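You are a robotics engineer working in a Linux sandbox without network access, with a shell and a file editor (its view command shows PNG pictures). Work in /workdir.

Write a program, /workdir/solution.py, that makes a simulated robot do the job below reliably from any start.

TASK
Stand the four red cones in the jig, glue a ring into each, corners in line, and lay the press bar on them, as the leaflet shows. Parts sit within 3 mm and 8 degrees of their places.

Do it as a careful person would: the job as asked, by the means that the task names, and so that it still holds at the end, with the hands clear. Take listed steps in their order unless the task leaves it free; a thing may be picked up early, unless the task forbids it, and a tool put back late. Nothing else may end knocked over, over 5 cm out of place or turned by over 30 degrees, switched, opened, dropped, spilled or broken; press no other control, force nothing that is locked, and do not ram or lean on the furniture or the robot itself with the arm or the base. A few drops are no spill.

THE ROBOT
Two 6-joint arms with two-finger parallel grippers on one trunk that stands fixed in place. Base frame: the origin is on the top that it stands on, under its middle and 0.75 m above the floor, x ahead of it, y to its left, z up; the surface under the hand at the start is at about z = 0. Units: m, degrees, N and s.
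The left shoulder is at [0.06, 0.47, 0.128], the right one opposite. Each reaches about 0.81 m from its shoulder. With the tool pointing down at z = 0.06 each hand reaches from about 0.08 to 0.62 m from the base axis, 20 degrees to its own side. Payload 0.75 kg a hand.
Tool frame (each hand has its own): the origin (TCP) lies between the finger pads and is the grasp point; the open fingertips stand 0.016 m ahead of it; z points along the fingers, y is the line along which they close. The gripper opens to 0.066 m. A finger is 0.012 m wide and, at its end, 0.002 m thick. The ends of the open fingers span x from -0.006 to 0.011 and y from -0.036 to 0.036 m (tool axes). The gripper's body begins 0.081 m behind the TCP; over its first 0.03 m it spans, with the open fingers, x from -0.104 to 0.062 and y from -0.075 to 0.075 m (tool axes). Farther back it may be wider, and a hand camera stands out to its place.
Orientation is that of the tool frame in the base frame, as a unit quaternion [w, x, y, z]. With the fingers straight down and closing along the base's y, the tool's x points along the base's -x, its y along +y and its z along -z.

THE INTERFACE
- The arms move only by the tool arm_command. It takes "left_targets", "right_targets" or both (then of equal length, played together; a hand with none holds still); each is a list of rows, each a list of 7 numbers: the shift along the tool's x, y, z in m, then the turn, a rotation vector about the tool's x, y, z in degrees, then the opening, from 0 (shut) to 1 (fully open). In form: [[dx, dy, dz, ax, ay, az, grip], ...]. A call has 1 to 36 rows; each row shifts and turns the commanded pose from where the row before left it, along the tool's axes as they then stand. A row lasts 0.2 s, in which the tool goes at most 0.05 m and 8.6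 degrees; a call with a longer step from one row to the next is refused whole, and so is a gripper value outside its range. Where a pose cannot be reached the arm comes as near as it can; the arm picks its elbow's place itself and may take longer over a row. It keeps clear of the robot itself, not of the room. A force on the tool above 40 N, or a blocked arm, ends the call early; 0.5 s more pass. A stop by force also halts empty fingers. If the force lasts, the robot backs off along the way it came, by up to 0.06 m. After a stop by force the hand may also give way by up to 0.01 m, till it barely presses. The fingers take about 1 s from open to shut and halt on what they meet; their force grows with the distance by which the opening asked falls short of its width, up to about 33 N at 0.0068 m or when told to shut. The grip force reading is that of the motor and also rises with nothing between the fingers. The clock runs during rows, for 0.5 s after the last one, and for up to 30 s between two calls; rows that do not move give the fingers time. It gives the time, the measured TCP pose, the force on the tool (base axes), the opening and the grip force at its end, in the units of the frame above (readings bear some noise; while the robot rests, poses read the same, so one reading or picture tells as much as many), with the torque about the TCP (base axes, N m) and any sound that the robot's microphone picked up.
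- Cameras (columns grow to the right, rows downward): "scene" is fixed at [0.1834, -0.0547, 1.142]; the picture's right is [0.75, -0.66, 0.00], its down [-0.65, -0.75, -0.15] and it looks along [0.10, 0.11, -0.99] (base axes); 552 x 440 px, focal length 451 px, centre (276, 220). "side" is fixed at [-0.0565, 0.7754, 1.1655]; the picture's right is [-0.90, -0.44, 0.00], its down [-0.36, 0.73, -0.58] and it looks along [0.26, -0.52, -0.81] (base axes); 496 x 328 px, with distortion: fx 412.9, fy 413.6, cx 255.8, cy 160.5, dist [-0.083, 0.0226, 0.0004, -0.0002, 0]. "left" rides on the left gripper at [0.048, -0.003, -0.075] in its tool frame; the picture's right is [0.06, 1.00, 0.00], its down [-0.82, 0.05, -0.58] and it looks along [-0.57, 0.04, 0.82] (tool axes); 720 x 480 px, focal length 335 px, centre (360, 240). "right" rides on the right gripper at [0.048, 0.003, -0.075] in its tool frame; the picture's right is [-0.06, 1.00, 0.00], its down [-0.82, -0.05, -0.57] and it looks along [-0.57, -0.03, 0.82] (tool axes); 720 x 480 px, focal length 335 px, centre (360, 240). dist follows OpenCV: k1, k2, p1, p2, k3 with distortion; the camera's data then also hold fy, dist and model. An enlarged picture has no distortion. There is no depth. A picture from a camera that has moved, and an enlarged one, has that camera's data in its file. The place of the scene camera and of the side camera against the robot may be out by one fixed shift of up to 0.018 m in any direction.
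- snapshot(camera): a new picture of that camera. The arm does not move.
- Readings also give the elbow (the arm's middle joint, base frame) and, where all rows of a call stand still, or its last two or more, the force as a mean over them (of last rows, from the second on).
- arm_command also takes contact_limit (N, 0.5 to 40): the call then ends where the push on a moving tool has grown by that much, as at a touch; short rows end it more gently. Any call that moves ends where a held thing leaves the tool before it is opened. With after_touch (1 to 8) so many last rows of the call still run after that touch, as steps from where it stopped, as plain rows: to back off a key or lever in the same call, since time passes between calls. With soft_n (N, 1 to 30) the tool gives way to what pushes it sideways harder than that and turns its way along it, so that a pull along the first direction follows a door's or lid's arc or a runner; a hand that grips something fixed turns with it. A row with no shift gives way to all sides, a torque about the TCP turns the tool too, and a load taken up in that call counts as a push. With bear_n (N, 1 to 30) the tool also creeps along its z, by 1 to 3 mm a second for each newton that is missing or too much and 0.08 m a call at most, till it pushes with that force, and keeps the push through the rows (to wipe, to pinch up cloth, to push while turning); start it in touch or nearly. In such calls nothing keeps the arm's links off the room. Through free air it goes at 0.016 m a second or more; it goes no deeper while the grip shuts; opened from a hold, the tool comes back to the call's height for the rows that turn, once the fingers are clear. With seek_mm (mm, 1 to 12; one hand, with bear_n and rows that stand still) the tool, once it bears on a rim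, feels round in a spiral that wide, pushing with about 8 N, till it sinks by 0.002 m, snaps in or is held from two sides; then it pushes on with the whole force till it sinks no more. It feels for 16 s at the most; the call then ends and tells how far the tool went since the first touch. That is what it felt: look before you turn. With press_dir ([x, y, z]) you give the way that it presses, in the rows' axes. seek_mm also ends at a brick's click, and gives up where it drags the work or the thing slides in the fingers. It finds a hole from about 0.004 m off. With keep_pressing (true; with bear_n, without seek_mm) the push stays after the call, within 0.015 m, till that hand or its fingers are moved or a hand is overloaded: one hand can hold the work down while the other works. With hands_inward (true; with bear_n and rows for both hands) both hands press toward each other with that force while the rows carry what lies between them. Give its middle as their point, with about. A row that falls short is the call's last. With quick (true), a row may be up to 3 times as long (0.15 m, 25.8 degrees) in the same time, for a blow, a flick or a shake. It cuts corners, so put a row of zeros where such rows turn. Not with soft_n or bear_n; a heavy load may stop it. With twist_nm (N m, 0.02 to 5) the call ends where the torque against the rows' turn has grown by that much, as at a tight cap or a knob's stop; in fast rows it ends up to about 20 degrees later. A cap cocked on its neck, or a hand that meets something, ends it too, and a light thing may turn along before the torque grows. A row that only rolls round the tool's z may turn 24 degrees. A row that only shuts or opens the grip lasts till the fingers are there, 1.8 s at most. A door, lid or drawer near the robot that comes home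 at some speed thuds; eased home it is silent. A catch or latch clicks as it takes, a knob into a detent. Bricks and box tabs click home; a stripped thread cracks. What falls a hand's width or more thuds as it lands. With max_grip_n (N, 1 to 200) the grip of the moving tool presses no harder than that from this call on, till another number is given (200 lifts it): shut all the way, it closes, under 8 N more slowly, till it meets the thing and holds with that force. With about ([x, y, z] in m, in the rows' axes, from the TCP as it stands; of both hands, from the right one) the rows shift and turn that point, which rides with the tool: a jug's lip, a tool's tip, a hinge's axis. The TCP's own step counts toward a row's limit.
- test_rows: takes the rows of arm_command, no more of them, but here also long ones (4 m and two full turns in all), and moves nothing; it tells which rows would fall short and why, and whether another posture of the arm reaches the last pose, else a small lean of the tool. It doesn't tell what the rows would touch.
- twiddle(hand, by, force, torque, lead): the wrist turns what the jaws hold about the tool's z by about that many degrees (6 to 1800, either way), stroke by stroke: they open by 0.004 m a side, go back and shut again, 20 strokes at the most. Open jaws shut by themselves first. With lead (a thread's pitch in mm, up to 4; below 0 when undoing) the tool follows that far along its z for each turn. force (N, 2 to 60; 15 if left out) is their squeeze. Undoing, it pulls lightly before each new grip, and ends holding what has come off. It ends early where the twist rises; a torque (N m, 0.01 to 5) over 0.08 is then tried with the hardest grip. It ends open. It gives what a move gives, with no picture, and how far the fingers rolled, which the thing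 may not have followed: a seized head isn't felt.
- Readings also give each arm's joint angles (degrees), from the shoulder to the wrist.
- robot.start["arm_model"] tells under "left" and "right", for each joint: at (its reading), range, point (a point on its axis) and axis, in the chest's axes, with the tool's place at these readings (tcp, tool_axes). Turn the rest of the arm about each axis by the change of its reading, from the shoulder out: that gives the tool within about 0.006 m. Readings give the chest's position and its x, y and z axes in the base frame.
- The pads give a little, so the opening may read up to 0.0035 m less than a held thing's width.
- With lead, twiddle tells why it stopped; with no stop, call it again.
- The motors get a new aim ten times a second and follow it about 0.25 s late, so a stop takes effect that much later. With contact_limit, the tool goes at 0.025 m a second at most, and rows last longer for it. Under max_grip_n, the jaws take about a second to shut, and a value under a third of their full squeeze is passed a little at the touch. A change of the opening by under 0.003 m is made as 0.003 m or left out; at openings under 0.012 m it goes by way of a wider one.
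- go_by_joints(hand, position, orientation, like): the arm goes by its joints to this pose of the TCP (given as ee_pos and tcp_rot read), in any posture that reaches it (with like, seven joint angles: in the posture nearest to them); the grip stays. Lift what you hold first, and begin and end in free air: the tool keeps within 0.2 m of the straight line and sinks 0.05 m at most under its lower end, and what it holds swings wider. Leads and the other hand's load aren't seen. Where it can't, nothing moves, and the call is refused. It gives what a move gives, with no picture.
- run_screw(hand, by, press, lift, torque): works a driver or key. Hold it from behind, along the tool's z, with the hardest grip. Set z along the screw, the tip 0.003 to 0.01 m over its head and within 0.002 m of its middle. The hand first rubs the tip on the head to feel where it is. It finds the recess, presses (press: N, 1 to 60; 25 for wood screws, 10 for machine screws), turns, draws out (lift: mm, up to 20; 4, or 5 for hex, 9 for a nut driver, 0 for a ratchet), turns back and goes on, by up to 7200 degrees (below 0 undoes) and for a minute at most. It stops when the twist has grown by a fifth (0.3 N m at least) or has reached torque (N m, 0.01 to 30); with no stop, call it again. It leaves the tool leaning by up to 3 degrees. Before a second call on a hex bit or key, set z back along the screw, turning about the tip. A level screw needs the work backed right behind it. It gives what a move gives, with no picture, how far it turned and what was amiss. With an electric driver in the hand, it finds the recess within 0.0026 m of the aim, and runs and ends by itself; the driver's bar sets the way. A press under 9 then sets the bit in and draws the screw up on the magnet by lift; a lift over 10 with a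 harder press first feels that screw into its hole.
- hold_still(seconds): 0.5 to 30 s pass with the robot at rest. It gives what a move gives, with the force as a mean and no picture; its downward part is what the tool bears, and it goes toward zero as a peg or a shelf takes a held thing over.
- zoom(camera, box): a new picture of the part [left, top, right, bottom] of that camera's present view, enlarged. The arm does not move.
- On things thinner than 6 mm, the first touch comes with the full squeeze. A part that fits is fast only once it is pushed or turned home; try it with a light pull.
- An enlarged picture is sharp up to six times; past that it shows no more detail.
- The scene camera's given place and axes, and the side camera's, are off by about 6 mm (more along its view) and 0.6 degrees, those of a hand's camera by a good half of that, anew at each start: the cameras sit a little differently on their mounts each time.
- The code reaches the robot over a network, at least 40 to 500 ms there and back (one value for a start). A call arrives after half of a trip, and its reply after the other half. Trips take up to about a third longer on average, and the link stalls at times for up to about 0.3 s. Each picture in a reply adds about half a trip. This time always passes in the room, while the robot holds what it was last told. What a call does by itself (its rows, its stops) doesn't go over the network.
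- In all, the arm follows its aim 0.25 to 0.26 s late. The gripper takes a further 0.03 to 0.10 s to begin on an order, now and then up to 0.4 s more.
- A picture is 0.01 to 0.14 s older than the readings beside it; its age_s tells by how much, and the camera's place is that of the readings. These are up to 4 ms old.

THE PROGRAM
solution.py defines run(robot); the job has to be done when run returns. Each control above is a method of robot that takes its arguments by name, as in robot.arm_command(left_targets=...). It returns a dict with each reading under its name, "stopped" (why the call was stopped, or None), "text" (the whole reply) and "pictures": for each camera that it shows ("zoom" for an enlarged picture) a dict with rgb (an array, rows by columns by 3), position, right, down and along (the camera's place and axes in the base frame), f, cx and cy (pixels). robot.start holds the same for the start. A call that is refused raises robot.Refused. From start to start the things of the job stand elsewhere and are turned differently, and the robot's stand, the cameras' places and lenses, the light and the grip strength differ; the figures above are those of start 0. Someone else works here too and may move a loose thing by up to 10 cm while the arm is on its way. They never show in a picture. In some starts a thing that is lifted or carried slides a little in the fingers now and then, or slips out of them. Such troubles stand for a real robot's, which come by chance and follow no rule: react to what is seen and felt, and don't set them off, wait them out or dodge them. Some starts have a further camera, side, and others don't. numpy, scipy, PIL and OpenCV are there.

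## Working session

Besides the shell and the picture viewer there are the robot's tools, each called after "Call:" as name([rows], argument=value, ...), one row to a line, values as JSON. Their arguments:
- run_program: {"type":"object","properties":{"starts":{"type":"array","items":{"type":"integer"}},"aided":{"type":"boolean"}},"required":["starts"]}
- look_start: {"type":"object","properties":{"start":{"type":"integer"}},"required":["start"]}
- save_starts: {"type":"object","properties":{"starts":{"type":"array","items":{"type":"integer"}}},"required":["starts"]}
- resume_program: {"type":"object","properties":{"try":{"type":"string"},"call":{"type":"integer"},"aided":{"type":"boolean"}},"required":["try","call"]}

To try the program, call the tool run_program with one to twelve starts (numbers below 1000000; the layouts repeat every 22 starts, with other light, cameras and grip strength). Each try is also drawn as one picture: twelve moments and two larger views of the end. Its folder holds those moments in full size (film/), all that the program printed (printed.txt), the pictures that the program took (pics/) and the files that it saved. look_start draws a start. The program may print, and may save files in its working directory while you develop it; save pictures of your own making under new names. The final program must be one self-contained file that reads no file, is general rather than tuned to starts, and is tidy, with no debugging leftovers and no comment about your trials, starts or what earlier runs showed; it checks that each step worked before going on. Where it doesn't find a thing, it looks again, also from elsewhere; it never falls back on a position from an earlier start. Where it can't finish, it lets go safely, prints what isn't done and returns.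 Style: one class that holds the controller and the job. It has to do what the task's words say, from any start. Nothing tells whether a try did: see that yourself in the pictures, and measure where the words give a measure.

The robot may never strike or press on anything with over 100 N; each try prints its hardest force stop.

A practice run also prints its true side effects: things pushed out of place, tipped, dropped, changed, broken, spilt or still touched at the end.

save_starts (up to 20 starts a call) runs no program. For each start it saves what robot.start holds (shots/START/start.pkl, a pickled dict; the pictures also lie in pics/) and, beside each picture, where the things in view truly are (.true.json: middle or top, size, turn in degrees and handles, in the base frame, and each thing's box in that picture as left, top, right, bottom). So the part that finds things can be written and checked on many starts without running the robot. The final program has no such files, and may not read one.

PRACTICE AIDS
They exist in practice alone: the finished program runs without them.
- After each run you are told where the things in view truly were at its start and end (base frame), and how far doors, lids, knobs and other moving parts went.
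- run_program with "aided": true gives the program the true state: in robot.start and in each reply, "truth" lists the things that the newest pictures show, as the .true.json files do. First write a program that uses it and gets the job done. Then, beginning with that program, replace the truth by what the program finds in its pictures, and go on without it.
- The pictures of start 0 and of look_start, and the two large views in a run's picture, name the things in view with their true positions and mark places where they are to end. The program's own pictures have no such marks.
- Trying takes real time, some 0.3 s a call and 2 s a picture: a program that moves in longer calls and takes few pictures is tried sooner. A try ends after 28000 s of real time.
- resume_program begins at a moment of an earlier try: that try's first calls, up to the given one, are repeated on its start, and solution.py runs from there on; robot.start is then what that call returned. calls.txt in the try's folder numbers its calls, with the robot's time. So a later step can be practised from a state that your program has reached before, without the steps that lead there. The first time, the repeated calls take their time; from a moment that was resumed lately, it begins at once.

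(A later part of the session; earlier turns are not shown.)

```bash
cd /workdir; cat src/c_models.py src/d_vision.py
```

```text
# ---------------------------------------------------------------- solid models (given in mm)

def circle(radius, z, count=24, y=0.0, phase=0.0, depth=None):
    angles = np.radians(phase + np.arange(count) * 360 / count)
    return np.c_[radius * np.cos(angles), y + (depth or radius) * np.sin(angles), np.full(count, z)]


def hexagon(radius, z, y=0.0):
    """Corners on the y axis, flats facing x."""
    return circle(radius, z, 6, y, 30)


def block(xs, ys, zs):
    return np.array([[x, y, z] for x in xs for y in ys for z in zs], float)


def solid(colour, *points, marks=(), drawn=None, creases=True, hollow=False):
    """Convex hull of the points with its edges; marks are closed lines on its upper or lower face.

    drawn picks, by their two ends, the edges that are modelled well enough to be fitted.
    Without creases, only the outline and the marks are. A hollow solid is open at the top.
    """
    points = np.vstack(points)
    hull = ConvexHull(points)
    normals = hull.equations[:, :3]
    ends, sides = [], []
    for face, corners in enumerate(hull.simplices):
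        for k, other in enumerate(hull.neighbors[face]):
            edge = points[np.delete(corners, k)]
            if other > face and normals[face] @ normals[other] < 0.99999:
                if drawn is None or drawn(edge):
                    ends.append(edge)
                    sides.append((normals[face], normals[other]))
    creased = [creases and a @ b < 0.8 for a, b in sides]
    for line in marks:
        ends += list(np.stack([line, np.roll(line, -1, 0)], 1))
        sides += [(Z, Z) if line[0, 2] > points[:, 2].min() else (-Z, -Z)] * len(line)
        creased += [True] * len(line)
    return Record(colour=colour, ends=np.reshape(ends, (-1, 2, 3)) / 1000,
                  sides=np.reshape(sides, (-1, 2, 3)), creased=np.array(creased, bool),
                  planes=np.unique(hull.equations.round(6), axis=0) / [1, 1, 1, 1000],
                  corners=points / 1000, hollow=hollow)


SOCKET_Y = np.array([-0.15, -0.05, 0.05, 0.15])
SOCKET_TOP, PIN_Y, PIN_TOP = 0.0645, 0.212, 0.155
JIG = [solid("brown", block((-42, 42), (-235, 235), (0, 12)), drawn=lambda e: e[:, 2].min() > 1)]
JIG += [solid("blue", circle(33.6, 12, y=y), circle(29.1, 64.5, y=y),
              marks=[hexagon(21.6, 64.5, y)], drawn=lambda e: e[:, 2].max() > 13)
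        for y in SOCKET_Y * 1000]
JIG += [solid("any", circle(5, 22, 16, y), circle(5, 153, 16, y), circle(4, 155, 16, y),
              drawn=lambda e: e[:, 2].max() > 23) for y in (-212, 212)]
JIG += [solid("any", circle(11, 12, y=y), circle(11, 22, y=y), drawn=lambda e: e[:, 2].max() > 13)
        for y in (-212, 212)]

# The cone's origin is the middle of its mouth, its tip on -z.
CONE = [solid("red", hexagon(41, 0), hexagon(2.3, -99), hollow=True)]

RING = [solid("cream", circle(15, 0), *(circle(radius, z, 6, phase=phase) for z in (14.5, 16)
                                        for radius, phase in ((29.8, 10), (32.6, 30), (29.8, 50))),
              marks=[circle(13.6, 5.2, 16), circle(8, 3.5, 10), circle(8, 0, 10)],
              drawn=lambda e: e[:, 2].min() > 14, creases=False)]

BAR = [solid("steel", block((-13.8, 13.8), (-228, 228), (12, 24)),
             marks=[circle(6.4, 24, 16, y) for y in (-212, 212)]),
       solid("slate", *(block((x - 11, 11 - x), (y - 34.8, 34.8 - y), (24, 48 - z))
                        for x, y, z in {*itertools.permutations((0, 3.3, 3.3)),
                                        *itertools.permutations((1, 1, 3.3))}), creases=False)]
BAR += [solid("any", circle(27, 0, y=y), circle(27, 2, y=y), circle(10, 10, y=y),
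              drawn=lambda e: False) for y in SOCKET_Y * 1000]

BOTTLE = [solid("any", circle(17, 0, depth=11.5), circle(17, 50, depth=11.5), circle(6.8, 63),
                drawn=lambda e: e[:, 2].max() < 1 or np.ptp(e[:, 2]) > 1),
          solid("yellow", circle(7.4, 63, 16), circle(7.4, 72, 16), circle(3.4, 75.4, 16)),
          solid("yellow", circle(3.4, 75.4, 12), circle(0.7, 108, 12))]
NOZZLE = pose((0, 0, 0.108))
HOLES = np.array([[0, -PIN_Y, 0.012], [0, PIN_Y, 0.012]])
CLOSE_UPS = {"bottle": [NOZZLE[:3, 3]], "bar": HOLES}


# What stands round the work: the robot's own pole and bases, and, from the jig, the bench's walls.
FLOOR = [solid("any", block((-300, 1000), (-1200, 1200), (-100, 0)))]
STAND = [solid("any", circle(radius, 0, 12), circle(radius, top, 12))
         for radius, top in ((24, 1100), (55, 40))]
BASE = [solid("any", circle(radius, 0, 12), circle(radius, top, 12))
        for radius, top in ((100, 22), (62, 165))]
# An arm refuses to bring its hand, by its own readings, into this room round its base.
NO_ENTRY = [solid("any", circle(radius, 0), circle(radius, top))
            for radius, top in ((122, 73), (65, 205))]
WALLS = [solid("any", block((-700, 600), (-800, -625), (-100, 1000))),
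         solid("any", block((430, 600), (-800, 1200), (-100, 1000)))]
LEAFLET = [solid("any", block((225, 430), (-310, 310), [0]), block((345, 430), (-310, 310), [250]))]


def edge_balls(parts):
    """Small balls along a model's outline, to stand for it while it is carried."""
    points = []
    for part in parts:
        for corner, other in itertools.combinations(part.corners[::1 + len(part.corners) // 14], 2):
            points += list(np.linspace(corner, other, 2 + int(norm(other - corner) / 0.02)))
    points = np.array(points)
    outermost = np.argsort(-norm(points - points.mean(0), axis=1))
    _, first = np.unique((points[outermost] / 0.02).round(), axis=0, return_index=True)
    return np.c_[points[outermost][first], np.full(len(first), 0.001)]


def tumbles(rolls, patches):
    """Poses of a thing whose axis may point anywhere, from its coloured patches on that axis."""
    return [spin(yaw * Z) @ spin(tilt * Y) @ spin(roll * Z) @ pose(-patch * Z)
            for tilt, roll, patch in itertools.product(range(0, 181, 30), rolls, patches)
            for yaw in np.linspace(0, 360, round(1 + 11 * np.sin(np.radians(tilt))), endpoint=False)]


def kind(parts, count, patch, headings, rest=np.eye(4), tumbled=(), usual=0.75, least=30,
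         rough=0.004, vague=(0,) * 6):
    """A sort of thing, which shows as a patch of a colour, a radius and a height.

    rest is its usual pose from the spot on the bench under that patch, to be tried at the headings;
    tumbled are the poses to try after a fall. usual is the share of its edges that a good fit finds;
    a view must show at least so many points of them. rough is the share by which its distance,
    judged by its size, may be out, and vague a twist of it that the scene camera can't tell.
    """
    balls = edge_balls(parts)
    return Record(parts=parts, count=count, colour=patch[0], radius=patch[1], height=patch[2],
                  headings=sorted(headings, key=abs), rest=rest, tumbled=tumbled, usual=usual,
                  least=least, rough=rough, vague=vague, balls=balls,
                  span=1.2 * norm(carry(rest, balls[:, :3]), axis=1).max())


KINDS = {
    "jig": kind(JIG, 1, ("blue", 0.03, 0.05), [0], pose(0.05 * Y), usual=0.7),
    "cone": kind(CONE, 4, ("red", 0.03, 0.03), range(-180, 180, 24),
                 pose((0.027, 0, 0.0336), turn(71.3 * Y)), tumbles((0, 30), [-0.03])),
    "bar": kind(BAR, 1, ("slate", 0.014, 0.045), range(-90, 90, 10), usual=0.7,
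                tumbled=[spin(yaw * Z) @ pose(-0.04 * Z) for yaw in range(-90, 90, 10)],
                vague=(0, 15, 0, -6.3, 0, 0)),
    "ring": kind(RING, 4, ("cream", 0.028, 0.015), (0, 20, 40), tumbled=tumbles((0, 30), [0.01]),
                 least=20, rough=0.015),
    "bottle": kind(BOTTLE, 1, ("yellow", 0.009, 0.055), (45, 90, 135, 180), usual=0.65,
                   tumbled=tumbles((0, 90), (0.025, 0.075)), least=10, rough=0.06),
}


def label_of(name):
    return name.split()[0]


def kind_of(name):
    return KINDS[label_of(name)]


def names_of(label):
    count = KINDS[label].count
    return [label] if count == 1 else [f"{label} {k + 1}" for k in range(count)]


def mirrored(width, colour, points, **options):
    """A pair of finger solids at an opening, in the tool frame."""
    points = np.array(points, float) + [0, width * 500, 0]
    return [solid(colour, points * [1, side, 1], **options) for side in (-1, 1)]


def fingertips(width):
    """The outline of the fingers' ends."""
    points = [[8.9, 0, 16], [-1.1, 0, 16], [8.9, 1.5, 16], [-1.1, 1.5, 16],
              [-10.6, 0, -45], [-10.6, 20, -45], [18.6, 0, -30], [18.6, 20, -30]]
    return mirrored(width, "dark", points, drawn=lambda e: e[:, 2].max() > 0, creases=False)


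def finger_shadow(width):
    """A little more than the fingers cover in their camera's picture."""
    return mirrored(width, "dark", np.vstack([block((-2.3, 10), (-1, 2.5), [17]),
                                              block((-13, 21), (-1, 21), [-30]),
                                              block((-17, 29), (-1, 21), [-62])]))


# ---------------------------------------------------------------- pictures

def camera_pose(picture):
    axes = np.array([picture["right"], picture["down"], picture["along"]]).T
    return pose(picture["position"], Rotation.from_matrix(axes).as_matrix())


def lens_of(picture):
    return dict(f=picture["f"], centre=np.array([picture["cx"], picture["cy"]]),
                size=np.array(picture["rgb"].shape[1::-1]))


def white_of(picture):
    """Colour of the bench in a picture, scaled to a mean of one."""
    view = Record(frame=camera_pose(picture), **lens_of(picture))
    rgb = cv2.blur(picture["rgb"].astype(np.float32), (5, 5))[::4, ::4]
    pixels = np.dstack(np.meshgrid(np.arange(rgb.shape[1]), np.arange(rgb.shape[0]))) * 4.0
    spots = on_plane(view, pixels.reshape(-1, 2), 0.0)
    bench = rgb.reshape(-1, 3)[(abs(spots[:, 0] - 0.28) < 0.24) & (abs(spots[:, 1]) < 0.56)]
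    if len(bench) < 200:
        bench = rgb.reshape(-1, 3)
    bench = bench[bench.sum(1) >= np.percentile(bench.sum(1), 60)]
    white = np.median(bench / bench.mean(1, keepdims=True), axis=0)
    return white.astype(np.float32)


def make_view(picture, white, frame):
    """A picture scaled so that the bench is about (1, 1, 1), with its camera."""
    rgb = cv2.GaussianBlur(picture["rgb"].astype(np.float32), (0, 0), 0.9) / white
    level = max(np.percentile(rgb[::4, ::4].mean(2), 80), 110.0)
    return Record(rgb=(rgb / level).astype(np.float32), frame=frame, maps={},
                  balls=np.zeros((0, 4)), **lens_of(picture))


def colour_score(colour, rgb):
    """How well pixels match a named colour, from 0 to 1."""
    logs = np.log(rgb + 0.027)
    red, blue, level = logs[..., 0] - logs[..., 1], logs[..., 2] - logs[..., 1], rgb.mean(-1)
    lit = ramp(level, 0.16, 0.28)
    if colour == "red":
        return ramp(red, 0.3, 0.55) * ramp(blue, -0.4, -0.25)
    if colour == "blue":
        return ramp(blue - red, 0.18, 0.33) * ramp(level, 0.08, 0.16)
    if colour == "brown":
        return ramp(red, 0.05, 0.13) * ramp(-blue, 0.05, 0.13) * ramp(-red, -0.55, -0.35) * lit
    if colour == "cream":
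        return ramp(-blue, 0.08, 0.15) * ramp(-red, -0.15, -0.09) * ramp(blue, -0.6, -0.45) * lit
    if colour == "yellow":
        return ramp(-blue, 0.4, 0.65) * ramp(-red, -0.5, -0.35) * lit
    if colour == "steel":
        bluish = ramp(blue - red, 0.02, 0.07) * ramp(red - blue, -0.33, -0.22)
        return np.maximum(bluish * ramp(level, 0.25, 0.4), ramp(level, 1.12, 1.25))
    if colour == "slate":
        return ramp(-level, -0.8, -0.55) * ramp(-abs(blue - red), -0.35, -0.25)
    if colour == "white":
        return ramp(-red, -0.3, -0.18) * ramp(blue, -0.3, -0.18) * ramp(level, 0.35, 0.5)
    if colour == "dark":
        return ramp(-rgb.max(-1), -0.55, -0.33)
    return np.ones_like(level)


def colour_map(view, colour):
    if colour not in view.maps:
        view.maps[colour] = colour_score(colour, view.rgb)
    return view.maps[colour]


def project(view, points):
    """Pixels of points given in the camera's frame."""
    return points[..., :2] / np.maximum(points[..., 2:], 1e-3) * view.f + view.centre


def pixel_of(view, points):
    return project(view, carry(inv(view.frame), points))


def on_plane(view, pixels, height):
    """Where the rays through the pixels meet a level plane."""
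    pixels = np.atleast_2d(pixels)
    rays = np.c_[(pixels - view.centre) / view.f, np.ones(len(pixels))] @ view.frame[:3, :3].T
    origin = view.frame[:3, 3]
    return origin + rays * ((height - origin[2]) / np.minimum(rays[:, 2:], -1e-6))


def in_picture(view, pixels, border=3):
    return ((pixels > border) & (pixels < view.size - border)).all(-1)


def look_up(image, pixels):
    pixels = (pixels - 0.5).astype(np.float32)
    return cv2.remap(image, pixels[..., 0], pixels[..., 1], cv2.INTER_LINEAR,
                     borderMode=cv2.BORDER_REPLICATE)


def hidden(part, points, eye):
    """Which points the part hides from the eye; all in the part's frame."""
    near = points @ part.planes[:, :3].T + part.planes[:, 3] + 2e-4
    far = part.planes[:, :3] @ eye + part.planes[:, 3] + 2e-4
    crossing = near / np.where(near == far, 1e-9, near - far)
    enter = np.where(near > 0, np.where(far < 0, crossing, 2), 0).max(1)
    leave = np.where((near <= 0) & (far > 0), crossing, 1)
    through_mouth = part.hollow & (enter == 0) & (part.planes[leave.argmin(1), 2] > 0.99)
    return (enter < leave.min(1)) & ~through_mouth


def behind_balls(view, points):
    """Which points, given in the camera's frame, the balls that stand for the arms hide."""
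    distance = norm(points, axis=1, keepdims=True)
    ahead = points / distance @ view.balls[:, :3].T
    aside = (view.balls[:, :3] ** 2).sum(1) - ahead ** 2
    return ((aside < view.balls[:, 3] ** 2) & (ahead > 0) & (ahead < distance)).any(1)


def visible_edges(view, parts, relative, blockers=(), step=5.0):
    """Points along the edges that the camera sees of a model at a pose relative to it.

    blockers are pairs of another model and its pose relative to the camera.
    """
    eye = inv(relative)[:3, 3]
    points, normals, outer, owner = [], [], [], []
    for index, part in enumerate(parts):
        facing = np.einsum("ejk,ek->ej", part.sides, eye - part.ends[:, 0]) > 0
        rim = facing[:, 0] != facing[:, 1]
        ends = carry(relative, part.ends)
        keep = (rim | (facing.all(1) & part.creased)) & (ends[..., 2].min(1) > 0.015)
        pixels = project(view, ends[keep])
        along = pixels[:, 1] - pixels[:, 0]
        length = norm(along, axis=1) + 1e-9
        across = along[:, ::-1] * [1, -1] / length[:, None]
        middle = part.corners.mean(0)
        inward = project(view, carry(relative, 0.98 * part.ends[keep, 0] + 0.02 * middle))
        across *= np.where((across * (inward - pixels[:, 0])).sum(1) > 0, -1, 1)[:, None]
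        counts = np.clip(length / step, 1, 90).astype(int) * (length > 1)
        edge = np.repeat(np.arange(len(counts)), counts)
        share = (np.arange(len(edge)) - np.repeat(np.cumsum(counts) - counts, counts) + 0.5)
        share = (share / counts[edge])[:, None]
        points.append(part.ends[keep][edge, 0] * (1 - share) + part.ends[keep][edge, 1] * share)
        normals.append(across[edge])
        outer.append(rim[keep][edge])
        owner.append(np.full(len(edge), index))
    points, normals, outer, owner = map(np.concatenate, (points, normals, outer, owner))
    seen = in_picture(view, project(view, carry(relative, points)))
    seen &= ~behind_balls(view, carry(relative, points))
    for index, part in enumerate(parts):
        seen[seen] = ~hidden(part, points[seen], eye) | (owner[seen] == index)
    for others, place in blockers:
        theirs = carry(inv(place) @ relative, points)
        for part in others:
            seen[seen] = ~hidden(part, theirs[seen], inv(place)[:3, 3])
    colours = np.array([part.colour for part in parts])[owner[seen]]
    return Record(points=points[seen], normals=normals[seen], outer=outer[seen], colours=colours)


def edge_evidence(view, edges, pixels, reach):
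    """Strength of a fitting edge in the picture at offsets along each point's normal."""
    offsets = np.arange(-reach - 3, reach + 3.01, 0.5)
    lines = pixels[:, None] + offsets[:, None] * edges.normals[:, None]
    sideways = edges.normals[:, None, ::-1] * [1.5, -1.5]
    profile = sum(look_up(view.rgb, lines + k * sideways) for k in (-1, 0, 1)) / 3
    logs = np.log(profile + 0.15)
    change = logs[:, 7:-5] - logs[:, 5:-7]
    grey = change.mean(2, keepdims=True)
    slope = np.sqrt(grey[..., 0] ** 2 + 6 * ((change - grey) ** 2).sum(2))
    match = np.ones(profile.shape[:2], np.float32)
    for colour in set(edges.colours):
        match[edges.colours == colour] = colour_score(colour, profile[edges.colours == colour])
    inside, outside = match[:, :-12], match[:, 12:]
    plain = (edges.colours == "any")[:, None]
    fitting = np.where(edges.outer[:, None], inside * (1 - 0.7 * outside),
                       0.7 * np.maximum(inside, outside))
    return offsets[6:-6], slope, np.where(plain, 0.5, fitting)


def match_edges(view, edges, pixels, reach):
    """The offset of the picture's edge from each point, and a weight for it."""
    offsets, slope, fitting = edge_evidence(view, edges, pixels, reach)
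    strength = slope / (slope + 0.04) * (0.08 + 0.92 * fitting)
    peak = (slope[:, 1:-1] >= slope[:, 2:]) & (slope[:, 1:-1] > slope[:, :-2])
    score = peak * strength[:, 1:-1] * np.exp(-0.5 * (offsets[1:-1] / reach) ** 2)
    best, rows = score.argmax(1) + 1, np.arange(len(pixels))
    before, top, after = (slope[rows, best + k] for k in (-1, 0, 1))
    shift = np.clip(0.25 * (before - after) / np.minimum(before - 2 * top + after, -1e-6), -1, 1)
    return offsets[best] + shift, strength[rows, best] * (score.max(1) > 0.03)


def best_shift(view, edges, pixels, reach):
    """The shift in the picture, within reach, that lays the model's outline on its colour."""
    stride = max(1.5, reach / 22)
    steps = np.arange(-reach, reach + 0.1, stride)
    shifts = np.dstack(np.meshgrid(steps, steps)).reshape(-1, 2)
    score = np.zeros(len(shifts))
    for colour in set(edges.colours) - {"any"}:
        pick = np.nonzero((edges.colours == colour) & edges.outer)[0]
        if len(pick):
            thin = 1 + len(pick) // 150
            pick = pick[::thin]
            image = cv2.GaussianBlur(colour_map(view, colour), (0, 0), stride)
            spots = pixels[pick] + shifts[:, None]
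            gap = edges.normals[pick] * (1.5 + 1.5 * stride)
            score += thin * (look_up(image, spots - gap) - look_up(image, spots + gap)).sum(1)
    score *= 1 - 0.3 * (shifts ** 2).sum(1) / reach ** 2
    return shifts[score.argmax()], stride


def pixel_motion(view, relative, points):
    """Derivative of the points' pixels by a twist of the model."""
    base = project(view, carry(relative, points))
    moved = [project(view, carry(relative @ from_twist(0.01 * e), points)) for e in np.eye(6)]
    return (np.stack(moved, 2) - base[..., None]) * 100


def fit_once(view, parts, guess, doubt, blockers, start, slack):
    """One run of the edge fit, from coarse to fine, begun at the pose start."""
    lost = Record(share=0.0, count=0, merit=0.0)
    edges = visible_edges(view, parts, start, blockers)
    if len(edges.points) < 12:
        return lost
    prior, relative = inv(doubt), start
    motion = pixel_motion(view, start, edges.points)
    sigma = np.sqrt(np.median(np.einsum("nik,kl,nil->n", motion, doubt, motion)))
    reach = float(np.clip(slack * sigma, 3, 110))
    if reach > 7:
        shift, stride = best_shift(view, edges, project(view, carry(start, edges.points)), reach)
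        mean = motion.mean(0)
        gain = doubt @ mean.T @ inv(mean @ doubt @ mean.T + np.eye(2))
        relative = start @ from_twist(gain @ shift)
        reach = min(reach, 6 + 2 * stride + reach / 10)
    for _ in range(16):
        edges = visible_edges(view, parts, relative, blockers)
        if len(edges.points) < 12:
            return lost
        pixels = project(view, carry(relative, edges.points))
        offsets, weights = match_edges(view, edges, pixels, np.ceil(reach))
        slopes = np.einsum("ni,nik->nk", edges.normals, pixel_motion(view, relative, edges.points))
        strayed, step = to_twist(inv(guess) @ relative), np.zeros(6)
        for scale in (1.0, 0.5, 0.3, 0.25):
            misses = offsets - slopes @ step
            trust = weights / (1 + (misses / max(scale * reach, 0.6)) ** 2) ** 2
            information = (slopes.T * trust) @ slopes * 0.5
            step = np.linalg.solve(information + prior,
                                   0.5 * slopes.T @ (trust * offsets) - prior @ strayed)
        relative = relative @ from_twist(step)
        moved = np.sqrt(np.mean((slopes @ step) ** 2))
        if reach <= 2 and moved < 0.15:
            break
        reach = max(2, reach * (0.75 if moved < reach / 5 else 0.9))
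    found = (abs(offsets - slopes @ step) < 1.3) & (weights > 0.12)
    return Record(relative=relative, information=information, pull=prior @ (strayed + step),
                  share=float(found.mean()), count=int(found.sum()), merit=float(trust.mean()))


def fit_model(view, parts, guess, doubt, blockers=(), good=0.7, tries=6, slack=2.5):
    """Fits a model's edges to the view, from a guess of its pose relative to the camera.

    doubt is the guess's covariance, as a twist of the model. Gives the pose, what the picture
    tells there (curvature and slope of the likelihood) and the share of the edges found.
    """
    best = fit_once(view, parts, guess, doubt, blockers, guess, slack)
    strays = np.random.default_rng(0).standard_normal((tries // 2, 6)) @ np.linalg.cholesky(doubt).T
    for stray in np.stack([strays, -strays], 1).reshape(-1, 6):
        if best.share >= good:
            break
        other = fit_once(view, parts, guess, doubt, blockers, guess @ from_twist(stray), slack)
        if other.merit * other.count > best.merit * best.count:
            best = other
    return best


def ranked(fits):
    """The fits that found enough edges to go by, best first."""
    return sorted((fit for fit in fits if fit.count >= 24), key=lambda fit: -fit.merit * fit.count)


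def colour_spots(view, sort, known=()):
    """Places over the bench, best first, where a patch like that of a sort of thing lies.

    What the things at the known places cover is left out.
    """
    image, cell = colour_map(view, sort.colour).copy(), 0.004
    for place, part in itertools.product(known, sort.parts):
        corners = carry(inv(view.frame) @ place, part.corners)
        if corners[:, 2].min() > 0.02:
            cv2.fillConvexPoly(image, cv2.convexHull(project(view, corners).astype(np.int32)), 0)
    xs, ys = np.meshgrid(np.arange(-0.05, 0.66, cell), np.arange(-0.7, 0.62, cell))
    plane = np.dstack([xs, ys, np.full(xs.shape, sort.height)])
    pixels = pixel_of(view, plane)
    plan = look_up(image, pixels) * in_picture(view, pixels, 0)
    near, far = (cv2.GaussianBlur(plan, (0, 0), k * sort.radius / cell) for k in (0.7, 1.6))
    patch = near - far
    peaks = (patch > 0.07) & (patch >= cv2.dilate(patch, np.ones((11, 11))))
    return plane[peaks][np.argsort(-patch[peaks])]
```

```bash
cd /workdir; cat src/e_arm.py; sed -n 1,330p src/f_core.py
```

```text
# ---------------------------------------------------------------- the arms

SIDE = {"left": 1, "right": -1}
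SHOULDER = {hand: np.array([0.0603, 0.47 * side, 0.128]) for hand, side in SIDE.items()}
AXES = np.array([Z, Y, Y, Z, Y, Z])
LINKS = np.array([[0, 0, 0], [0.06, 0, 0.3], [0, 0, 0], [0, 0, 0.3], [0, 0, 0], [0, 0, 0.1998]])
LOWEST = np.array([-170, -100, 20, -170, 10, -168])
HIGHEST = np.array([170, 67, 170, 170, 122, 168])
PLAY = np.array([0.28, 0.52, 0.32, 0.1, 0.08, 0.24])
FULL_OPENING = 0.066
CAMERA_MOUNT = {"left": pose((0.048, -0.003, -0.0743), turn((-28.09, -26.47, 83.63))),
                "right": pose((0.048, 0.003, -0.0743), turn((-26.9, -28.55, 90.22)))}

# Balls that cover the arm, as x, y, z and radius in mm.
UPPER_ARM = np.array([[0, 0, z, 42] for z in (120, 180, 240, 300)] + [[60, 0, 300, 45]]) / 1000
FOREARM = np.array([[0, 0, z, 40] for z in (50, 100, 150, 200, 250, 300)]) / 1000
RAIL = ((14, 10, -96, 16), (9, 34, -96, 16), (4, 58, -96, 16), (11, 69, -87, 7))
GRIPPER = np.array([[x * a, y * b, z, radius] for x, y, z, radius in RAIL for a in (-1, 1) for b in (-1, 1)]
                   + [[0, 0, z, 36] for z in (-125, -160)] + [[52, 0, -90, 16]]
                   + [[x, y, -120, 25] for x in (-55, -85) for y in (-14, 14)]) / 1000
FINGER = np.array([[3.5 + side * x, y, z, radius] for side in (-1, 1) for x, y, z, radius in
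                   ((3, 1.5, 14, 2), (4, 2.5, 6, 3.5), (5.5, 3.5, -4, 5), (7, 5.5, -17, 7),
                    (8.5, 8, -33, 10), (11, 10, -50, 12), (14, 11, -67, 14))]) / 1000


def other_hand(hand):
    return "left" if hand == "right" else "right"


def joint_signs(hand):
    """The left arm's readings are mirrored."""
    return np.where(AXES[:, 2] > 0, -SIDE[hand], 1)


def chain(hand, joints):
    """The frame of each joint, turned, and last the tool's; joints may be a whole path."""
    joints = np.asarray(joints, float)
    turns = np.tile(np.eye(4), joints.shape + (1, 1))
    rotations = turn((joints[..., None] * AXES).reshape(-1, 3))
    turns[..., :3, :3] = rotations.reshape(joints.shape + (3, 3))
    frames, frame = [], pose(SHOULDER[hand])
    for k, link in enumerate(LINKS):
        frames.append(frame @ turns[..., k, :, :])
        frame = frames[-1] @ pose(link)
    return frames + [frame]


def solve_arm(hand, tool):
    """Joint angles for a tool pose, with elbow up and wrist bent forward; None out of reach."""
    wrist = tool[:3, 3] - LINKS[5, 2] * tool[:3, 2] - SHOULDER[hand]
    upper, fore, distance = norm(LINKS[1]), LINKS[3, 2], norm(wrist)
    if not 0.03 < distance < upper + fore:
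        return None
    opening = np.arccos((upper ** 2 + distance ** 2 - fore ** 2) / (2 * upper * distance))
    bend = np.arccos((distance ** 2 - upper ** 2 - fore ** 2) / (2 * upper * fore))
    crook = angle_between(LINKS[1], Z)
    arm = [heading(wrist), angle_between(wrist, Z) - np.degrees(opening) - crook,
           np.degrees(bend) + crook]
    rest = (turn(arm[0] * Z) @ turn((arm[1] + arm[2]) * Y)).T @ tool[:3, :3]
    twist, pitch = heading(rest[:, 2]), angle_between(rest[:, 2], Z)
    roll = heading((turn(twist * Z) @ turn(pitch * Y)).T @ rest[:, 0])
    return np.array(arm + [twist, pitch, roll])


def steered(hand, postures, points):
    """The postures with shoulder and elbow turned so that the tool comes to the points."""
    postures = postures.copy()
    for _ in range(5):
        frames = chain(hand, postures)
        tips = frames[-1][:, :3, 3]
        levers = np.stack([np.cross(frame[:, :3, :3] @ axis, tips - frame[:, :3, 3])
                           for frame, axis in zip(frames, AXES[:3])], 1)
        steps = inv(levers @ levers.transpose(0, 2, 1) + 0.001 * np.eye(3)) @ levers @ (points - tips)[..., None]
        postures[:, :3] += np.degrees(steps[..., 0]).clip(-25, 25)
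    return postures.clip(LOWEST + 2, HIGHEST - 2)


def arches(hand, start, goal, tracks):
    """Sets of five postures between two others, which lead the tool along tracks, lifted more or less."""
    postures, points = [], []
    for track, steep, *lifts in itertools.product(tracks, (False, True), *[(0, 0.04, 0.09, 0.15)] * 2):
        gone = np.r_[0, np.cumsum(norm(np.diff(track, axis=0), axis=1))]
        shares = np.array([0.05, 0.28, 0.5, 0.72, 0.95] if steep else [0.14, 0.32, 0.5, 0.68, 0.86])
        marks = gone[-1] * (np.r_[0, shares[1:-1], 1] if steep else shares)
        postures.append(start + shares[:, None] * (goal - start))
        points.append(np.transpose([np.interp(marks, gone, values) for values in track.T])
                      + np.interp(shares, (0.35, 0.65), lifts)[:, None] * Z)
    return steered(hand, np.vstack(postures), np.vstack(points)).reshape(-1, 5, 6)


def leeway(joints):
    """Degrees left to the nearest joint limit."""
    return np.minimum(joints - LOWEST, HIGHEST - joints).min()


def finger_balls(width):
    ball = FINGER + [0, width / 2, 0, 0]
    return np.vstack([ball, ball * [1, -1, 1, 1]])


def placed_balls(frames, balls):
    """The balls in the base frame, for each of the frames."""
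    centres = np.einsum("...ij,kj->...ki", frames[..., :3, :3], balls[:, :3])
    radii = np.broadcast_to(balls[:, 3:], centres.shape[:-1] + (1,))
    return np.concatenate([centres + frames[..., None, :3, 3], radii], -1)


def gap_to_model(parts, place, balls):
    """A lower bound of each ball's distance from a model."""
    local = carry(inv(place), balls[..., :3])
    gaps = np.full(local.shape[:-1], 0.06)
    for part in parts:
        low, high = part.corners.min(0) - 0.1, part.corners.max(0) + 0.1
        near = ((local > low) & (local < high)).all(-1)
        outside = (local[near] @ part.planes[:, :3].T + part.planes[:, 3]).max(1)
        gaps[near] = np.minimum(gaps[near], outside - balls[near][:, 3])
    return gaps


def efforts(hand, path):
    """How many rows each step of a path takes at a brisk pace."""
    tools = chain(hand, path)[-1]
    cosines = (np.einsum("nij,nij->n", tools[:-1, :3, :3], tools[1:, :3, :3]) - 1) / 2
    return np.max([norm(np.diff(tools[:, :3, 3], axis=0), axis=1) / 0.034,
                   np.degrees(np.arccos(cosines.clip(-1, 1))) / 6.2,
                   abs(np.diff(path, axis=0)).max(1) / 8], axis=0)


def paced(hand, path, speed):
    """The path cut into rows, gently sped up and slowed down; speed 1 is a brisk pace."""
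    effort = np.r_[0, np.cumsum(efforts(hand, path) / speed + 1e-6)]
    for count in itertools.count(1):
        steps = np.minimum(1, np.minimum(np.arange(1, count + 1), np.arange(count, 0, -1)) / 3)
        if steps.sum() >= effort[-1]:
            marks = np.cumsum(steps) / steps.sum() * effort[-1]
            return np.stack([np.interp(marks, effort, angles) for angles in path.T], 1)


# ---------------------------------------------------------------- the controller

JOINT_DOUBT = spread(0.5, 0.6, 0.6, 1.8, 1.6, 3.2)
SLACK = spread(0.5, 0.5, 0.5, 1.8, 1.8, 1.8)
FIT_NOISE = spread(0.2, 0.2, 0.2, 0.3, 0.3, 0.3)
ON_BENCH = spread(0.2, 0.2, 14, 14, 14, 0.3)
TUMBLING = spread(13, 13, 13, 11, 11, 11)
IN_HAND = spread(7, 7, 7, 5, 5, 5)
CREEP = spread(0.3, 0.3, 0.3, 0.2, 0.2, 0.2)
MARGIN = 0.022
STAND_OFF = 0.075
WITHDRAWAL = 0.055
PARKED = np.array([0.0, -22, 82, 0, 112, 0])
LOOKOUTS = np.array([(0.3, -0.3, 0), (0.3, 0.3, 0), (0.15, -0.15, 0), (0.15, 0.15, 0), (0.45, -0.1, 0),
                     (0.4, -0.52, 0), (0.4, 0.52, 0)])
SEAT_HEIGHT = {"cone": 0.1165, "ring": 0.1005, "bar": 0.1165}
RING_BITE = 0.0055
RING_ORDER = (3, 2, 1, 0)
OPEN_TIME = 52  # seconds within which a ring must follow its glue
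MOST_STEPS = 36


def seats_of(label, socket):
    """The poses on the jig, all as good as each other, in which a part is to end."""
    y, turns = (0, (0, 180)) if label == "bar" else (SOCKET_Y[socket], range(0, 360, 60))
    return [pose((0, y, SEAT_HEIGHT[label]), turn(yaw * Z)) for yaw in turns]


def glue_spot(socket, direction):
    """The middle of a cone's seat in a flat or a corner, on the jig."""
    radius = 0.0286 if direction % 60 == 0 else 0.0318
    return carry(seats_of("cone", socket)[0] @ spin(direction * Z), [radius, 0, -0.0044])


def levelled(label, place):
    """The pose nearest to a place in which a thing rests on the bench in its usual way."""
    rest = KINDS[label].rest
    spot = max((place @ spin(yaw * Z) @ inv(rest) for yaw in range(0, 360, 60)),
               key=lambda frame: frame[2, 2].round(6))
    return pose(spot[:3, 3] * [1, 1, 0], turn(heading(spot[:, 0]) * Z)) @ rest


def is_at_rest(label, place):
    level = levelled(label, place)
    sides = [angle_between(place[:3, 0], turn(yaw * level[:3, 2]) @ level[:3, 0]) for yaw in range(0, 360, 60)]
    return min(sides) < 12 and angle_between(place[:3, 2], level[:3, 2]) < 6 and abs(place - level)[2, 3] < 0.005


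def lowest_point(parts, place):
    return min(carry(place, part.corners)[:, 2].min() for part in parts)


def pinch(height, yaw, slant, pad, roll=0):
    """The tool's pose on a thing, with a point (x, z) of the pads at a height on its axis."""
    return pose((0, 0, height), tool_axes(yaw, slant, roll)) @ pose((-pad[0], 0, -pad[1]))


def ring_pinch(slant):
    """Across two flats, with just the fingers' ends below the rim."""
    lean = np.radians(abs(slant))
    return pinch(0.016, 30, slant, (0.0045, 0.016 - (RING_BITE - 0.0045 * np.sin(lean)) / np.cos(lean)))


def landings(label, grasp):
    """The best ways, with their costs, to hold a thing over the bench in order to let it go.

    Where the hand can't hold it as it rests, it leans or hangs a little above, to right itself.
    """
    sort, ways = KINDS[label], []
    for lean in GRIPS[label].leans:
        tools = [sort.rest @ spin(yaw * Z) @ grasp @ spin(lean * Y) for yaw in range(0, 360, 60)]
        tool = min(tools, key=lambda tool: tool[2, 2].round(6))
        tool = raised(tool, -lowest_point(sort.parts, tool @ inv(grasp)))
        body, slant = placed_balls(tool, GRIPPER), angle_between(tool[:3, 2], -Z)
        drop = max(0, 0.003 - (body[:, 2] - body[:, 3]).min(), -lowest_point(fingertips(FULL_OPENING), tool))
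        if slant < 82 and drop < (0.003 if label == "bottle" else 0.04):
            ways.append((40 * abs(lean) + 30000 * drop + 60 * max(0, slant - 70), raised(tool, drop) @ inv(grasp)))
    return sorted(ways, key=lambda way: way[0])[:3]


# How each kind is handled: the grasps and the turns about its axis that give others, both with a
# cost; the grip's opening, width and force; the pace at which it is carried; the heights above
# its seat at which it arrives and is let go; the leans from which it falls back to rest.
HEXAGONAL = [(0, yaw) for yaw in range(0, 360, 60)]
GRIPS = {
    "cone": Record(grasps=[(abs(slant - 65) / 2 + roll / 6, pinch(-0.0325, 0, slant, (pad, 0.004), roll))
                           for slant in (58, 71, 85, 100) for roll, pad in ((0, -0.0045), (180, 0.0135))],
                   turns=HEXAGONAL, opening=FULL_OPENING, widths=(0.045, 0.063), force=15, pace=0.8,
                   hover=0.075, release=0.005, leans=range(-45, 46, 15)),
    "bottle": Record(grasps=[(4 * abs(68 - slant) + cost, pinch(0.043, 0, slant, (0.004, pad)))
                             for slant in (52, 60, 68, 74) for cost, pad in ((0, 0.004), (400, 0.0095))],
                     turns=[(60 * abs(np.sin(2 * yaw)) + 50 * abs(np.sin(yaw)), np.degrees(yaw))
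                            for yaw in np.radians(range(0, 360, 15))],
                     opening=FULL_OPENING, widths=(0.015, 0.04), force=19, pace=1.25, leans=(-10, -5, 0, 5, 10, -90, 90)),
    "ring": Record(grasps=[(abs(slant - 8) / 2, ring_pinch(slant)) for slant in (-28, -15, 0, 15, 30, 42)],
                   turns=HEXAGONAL, opening=FULL_OPENING, widths=(0.052, 0.061), force=12, pace=1.1,
                   hover=0.045, release=RING_BITE + 0.0025, leans=range(-90, 91, 10)),
    "bar": Record(grasps=[(abs(slant - 15), pinch(0.037, 90, slant, (0.0045, 0.009)))
                          for slant in (0, 8, 16, 28)],
                  turns=[(0, 0), (0, 180)], opening=0.036, widths=(0.014, 0.023), force=200, pace=0.7,
                  hover=0.06, release=0.001, leans=(-8, 0, 8)),
}

# The further grasps, and what else differs, for a thing that has fallen and may lie anyhow.
# A bottle that can't be stood up from where it lies is first laid down elsewhere.
AFTER_A_FALL = {
    "cone": [dict(grasps=[(cost, pinch(height, 0, slant, (0.0045, 0.005))) for slant in range(60, 301, 15)
                          for cost, height in ((30, -0.042), (120, -0.06))], widths=(0.025, 0.063))],
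    "bottle": [dict(grasps=[(cost, pinch(height, 0, slant, (0.004, pad)))
                            for slant in range(-168, 181, 12) for cost, height, pad in spots],
                    opening=opening, widths=(0.009, 0.04), **changes)
               for opening, spots, changes in (
                   (0.05, [(20, 0.043, 0.009), (100, 0.025, 0.009), (400, 0.035, 0.013)], {}),
                   (0.03, [(0, 0.069, 0.011)], {}),
                   (0.023, [(0, 0.069, 0.011), (100, 0.069, 0.0132)],
                    dict(turns=[(0, yaw) for yaw in np.arange(0, 360, 7.5)])))],
    "ring": [dict(grasps=[(cost, pinch(0.0153, 30, slant, (0.0045, 0.016 - bite)))
                          for slant in range(-165, 181, 15) for cost, bite in ((30, 0.006), (300, 0.002), (600, -0.003))
                          if bite > 0 or 45 < abs(slant) < 135])],
    "bar": [dict(grasps=[(30 + abs(slant), pinch(0.037, 90, slant, (0.0045, 0.009))) for slant in (-30, -15, 45)])],
}


def stray_grip(label, attempt):
    """How to take a thing that lies amiss: in any way in which it can then be set down."""
    changes = AFTER_A_FALL[label][attempt % len(AFTER_A_FALL[label])]
    grip = Record(**{**vars(GRIPS[label]), **changes})
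    grasps = grip.grasps + GRIPS[label].grasps * (label != "bottle")
    grip.grasps = [(cost + way[0], grasp) for cost, grasp in grasps for way in landings(label, grasp)[:1]]
    return grip


class Assembly:
    """The robot's belief about the bench, its moves and the job.

    The belief is a Kalman filter over a tree of frames: hands, cameras and things, each placed
    in its parent. A step that goes wrong raises RuntimeError and is tried again after a new look.
    """

    def __init__(self, robot):
        self.robot = robot
        self.nodes, self.arms, self.slots = {}, {}, {}
        self.seated, self.homes, self.away, self.last_seen = {}, {}, set(), {}
        self.fresh_until, self.last_let_go, self.unglued = [0.0] * 4, 0.0, []
        self.calibrated, self.upset, self.tries = False, False, Counter()
        self.doubt = np.zeros((0, 0))
        self.random = np.random.default_rng(0)
        pictures = robot.start["pictures"]
        self.white = {camera: white_of(pictures[camera]) for camera in ("scene", *SIDE)}
        self.lenses = {camera: lens_of(pictures[camera]) for camera in self.white}
        self.set_node("scene camera", None, camera_pose(pictures["scene"]),
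                      spread(0.7, 0.7, 0.6, 11, 11, 12))
        for hand in SIDE:
            self.arms[hand] = Record(offsets=np.zeros(6), grip=1.0, opening=FULL_OPENING, load=None,
                                     sag=np.zeros(6), way_out=[], shunned=[], adrift=False)
            self.set_doubt(hand + " joints", JOINT_DOUBT)
            self.set_node(hand, None, np.eye(4), SLACK)
            self.set_node(hand + " camera", hand, CAMERA_MOUNT[hand],
                          spread(0.3, 0.3, 0.3, 2.7, 2.7, 2.7))
        self.take_readings(robot.start)
        for hand in SIDE:
            self.restart_command(hand)

    # ------------------------------------------------------------ belief

    def set_doubt(self, name, doubt):
        if name not in self.slots:
            self.slots[name] = slice(len(self.doubt), len(self.doubt) + 6)
            self.doubt = np.pad(self.doubt, (0, 6))
        slot = self.slots[name]
        self.doubt[slot], self.doubt[:, slot] = 0, 0
        self.doubt[slot, slot] = doubt

    def add_doubt(self, name, doubt):
        self.doubt[self.slots[name], self.slots[name]] += doubt

    def set_node(self, name, parent, local, doubt, wander=IN_HAND):
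        """wander is how far the thing may have strayed when it isn't seen where it should be."""
        self.nodes[name] = Record(parent=parent, local=local, wander=wander)
        self.set_doubt(name, doubt)

    def forget(self, name):
        """A thing isn't where it was believed to be."""
        self.last_seen[label_of(name)] = self.place(name)[:3, 3]
        del self.nodes[name]

    def things(self, sort=None):
        return [name for name in self.nodes if label_of(name) in ([sort] if sort else KINDS)]

    def loose(self, sort=None):
        return [name for name in self.things(sort) if self.nodes[name].parent is None and name != "jig"]

    def joints(self, hand):
        return self.arms[hand].reading + self.arms[hand].offsets

    def place(self, name):
        """A frame's pose in the base frame."""
        if name is None:
            return np.eye(4)
        node = self.nodes[name]
        above = chain(name, self.joints(name))[-1] if name in SIDE else self.place(node.parent)
        return above @ node.local

    def seen_from(self, origin, name):
        return inv(self.place(origin)) @ self.place(name)

    def slopes(self, name, origin=None):
        """Derivative, by the filter's state, of a frame's twist against another frame."""
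        slopes = np.zeros((6, len(self.doubt)))
        if name in SIDE:
            back = inv(self.place(name))
            slopes[:, self.slots[name + " joints"]] = np.transpose(
                [adjoint(back @ frame)[:, :3] @ axis
                 for frame, axis in zip(chain(name, self.joints(name)), AXES)])
        elif self.nodes[name].parent:
            slopes = adjoint(inv(self.nodes[name].local)) @ self.slopes(self.nodes[name].parent)
        slopes[:, self.slots[name]] += np.eye(6)
        if origin:
            slopes -= adjoint(self.seen_from(name, origin)) @ self.slopes(origin)
        return slopes

    def doubt_between(self, origin, name):
        slopes = self.slopes(name, origin)
        return slopes @ self.doubt @ slopes.T + FIT_NOISE

    def hand_over(self, name, parent, doubt, wander=IN_HAND):
        """From now on the thing rides with another frame."""
        change = np.eye(len(self.doubt))
        change[self.slots[name]] = self.slopes(name, parent)
        self.doubt = change @ self.doubt @ change.T
        self.nodes[name] = Record(parent=parent, local=self.seen_from(parent, name), wander=wander)
        self.add_doubt(name, doubt)

    def weigh(self, camera, name, fit):
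        """The change of state that a fit calls for, the doubt it removes and how odd it is."""
        noise = FIT_NOISE * (max(0, 0.8 - fit.share) / 0.06) ** 2
        if name not in SIDE:
            depth = np.r_[0, 0, 0, 1000 * kind_of(name).rough * inv(fit.relative)[:3, 3]]
            noise += np.outer(depth, depth)
            if camera == "scene camera":
                noise += np.outer(kind_of(name).vague, kind_of(name).vague)
        slopes, prior = self.slopes(name, camera), inv(self.doubt_between(camera, name) + noise)
        miss = to_twist(inv(self.seen_from(camera, name)) @ fit.relative)
        left = inv(fit.information + prior)
        twist = left @ (fit.information @ miss + fit.pull)
        gain = self.doubt @ slopes.T @ prior
        return gain @ twist, gain @ (inv(prior) - left) @ gain.T, twist @ prior @ twist

    def absorb(self, camera, name, fit, wanted=True):
        """Takes a fit into the belief, unless it is too odd to be true; tells which.

        The odd fit of a wanted thing means that it has strayed or, on the jig, that the hand has.
        """
        change, removed, oddness = self.weigh(camera, name, fit)
        if oddness > 22:
            hand = self.nodes[camera].parent
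            if name == "jig" or name in self.seated.values():
                if hand and oddness < 150:
                    self.add_doubt(hand, 4 * SLACK)
            elif wanted:
                self.add_doubt(name, 4 * self.nodes[name].wander)
            change, removed, oddness = self.weigh(camera, name, fit)
            if oddness > 45:
                return False
        self.doubt -= (removed + removed.T) / 2
        for other, node in self.nodes.items():
            node.local = node.local @ from_twist(change[self.slots[other]])
        for hand, arm in self.arms.items():
            arm.offsets = arm.offsets + change[self.slots[hand + " joints"]]
        return True

    def fade_slack(self, hand, degrees):
        """What the joint offsets don't explain holds only near the posture where it was seen."""
        kept, slot = np.exp(-degrees / 150), self.slots[hand]
        self.nodes[hand].local = from_twist(kept * to_twist(self.nodes[hand].local))
        self.doubt[slot] *= kept
        self.doubt[:, slot] *= kept
        self.add_doubt(hand, (1 - kept ** 2) * SLACK)

    # ------------------------------------------------------------ looking

    def view_of(self, camera, picture):
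        view = make_view(picture, self.white[camera], self.place(camera + " camera"))
        view.source, view.camera = camera, camera + " camera"
        balls = np.vstack([self.arm_balls(hand) for hand in SIDE if hand != camera])
        view.balls = np.c_[carry(inv(view.frame), balls[:, :3]), balls[:, 3] + 0.004]
        return view

    def snapshot(self, camera):
        return self.view_of(camera, self.robot.snapshot(camera=camera)["pictures"][camera])

    def zoom(self, camera, points):
        """An enlarged picture that shows the points."""
        lens = Record(frame=self.place(camera + " camera"), **self.lenses[camera])
        pixels, size = pixel_of(lens, points), lens.size
        half = np.clip((np.ptp(pixels, axis=0) / size).max() * 1.25, 1 / 4, 1) * size / 2
        middle = np.clip((pixels.min(0) + pixels.max(0)) / 2, half, size - half)
        box = [int(round(edge)) for edge in (*(middle - half), *(middle + half))]
        return self.view_of(camera, self.robot.zoom(camera=camera, box=box)["pictures"]["zoom"])

    def blockers(self, view, name):
        """What may hide a thing in a view, with its pose relative to the camera."""
        models = [(kind_of(other).parts, self.seen_from(view.camera, other))
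                  for other in self.things() if other != name]
        if view.source in SIDE:
            models.append((finger_shadow(self.arms[view.source].width),
                           self.seen_from(view.camera, view.source)))
        return models

    def observe(self, view, name, wanted=False):
        """Corrects the belief by a thing's edges. None if they are out of sight, False if amiss.

        A wanted thing is also searched for farther from where it should be.
        """
        sort, blockers = kind_of(name), self.blockers(view, name)
        guess, doubt = self.seen_from(view.camera, name), self.doubt_between(view.camera, name)
        if (visible_edges(view, sort.parts, guess, blockers).colours != "any").sum() < sort.least:
            return None
        fit = fit_model(view, sort.parts, guess, 2 * doubt, blockers, sort.usual + 0.13, 6)
        if fit.share < sort.usual + 0.05 and (wanted or name == "jig"):
            doubt = 6 * doubt + (name != "jig") * self.nodes[name].wander
            wider = fit_model(view, sort.parts, guess, doubt, blockers, sort.usual + 0.05, 10)
            if wider.share > fit.share + 0.08 and wider.count > fit.count:
                fit = wider
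        if fit.share < (0.72 if wanted else 0.85) * sort.usual or fit.count < 0.7 * sort.least:
            return False
        return self.absorb(view.camera, name, fit, wanted)

    def sees(self, hand, name, *others):
        """Whether a new picture of the hand's camera shows the thing; the others are used if it shows them."""
```

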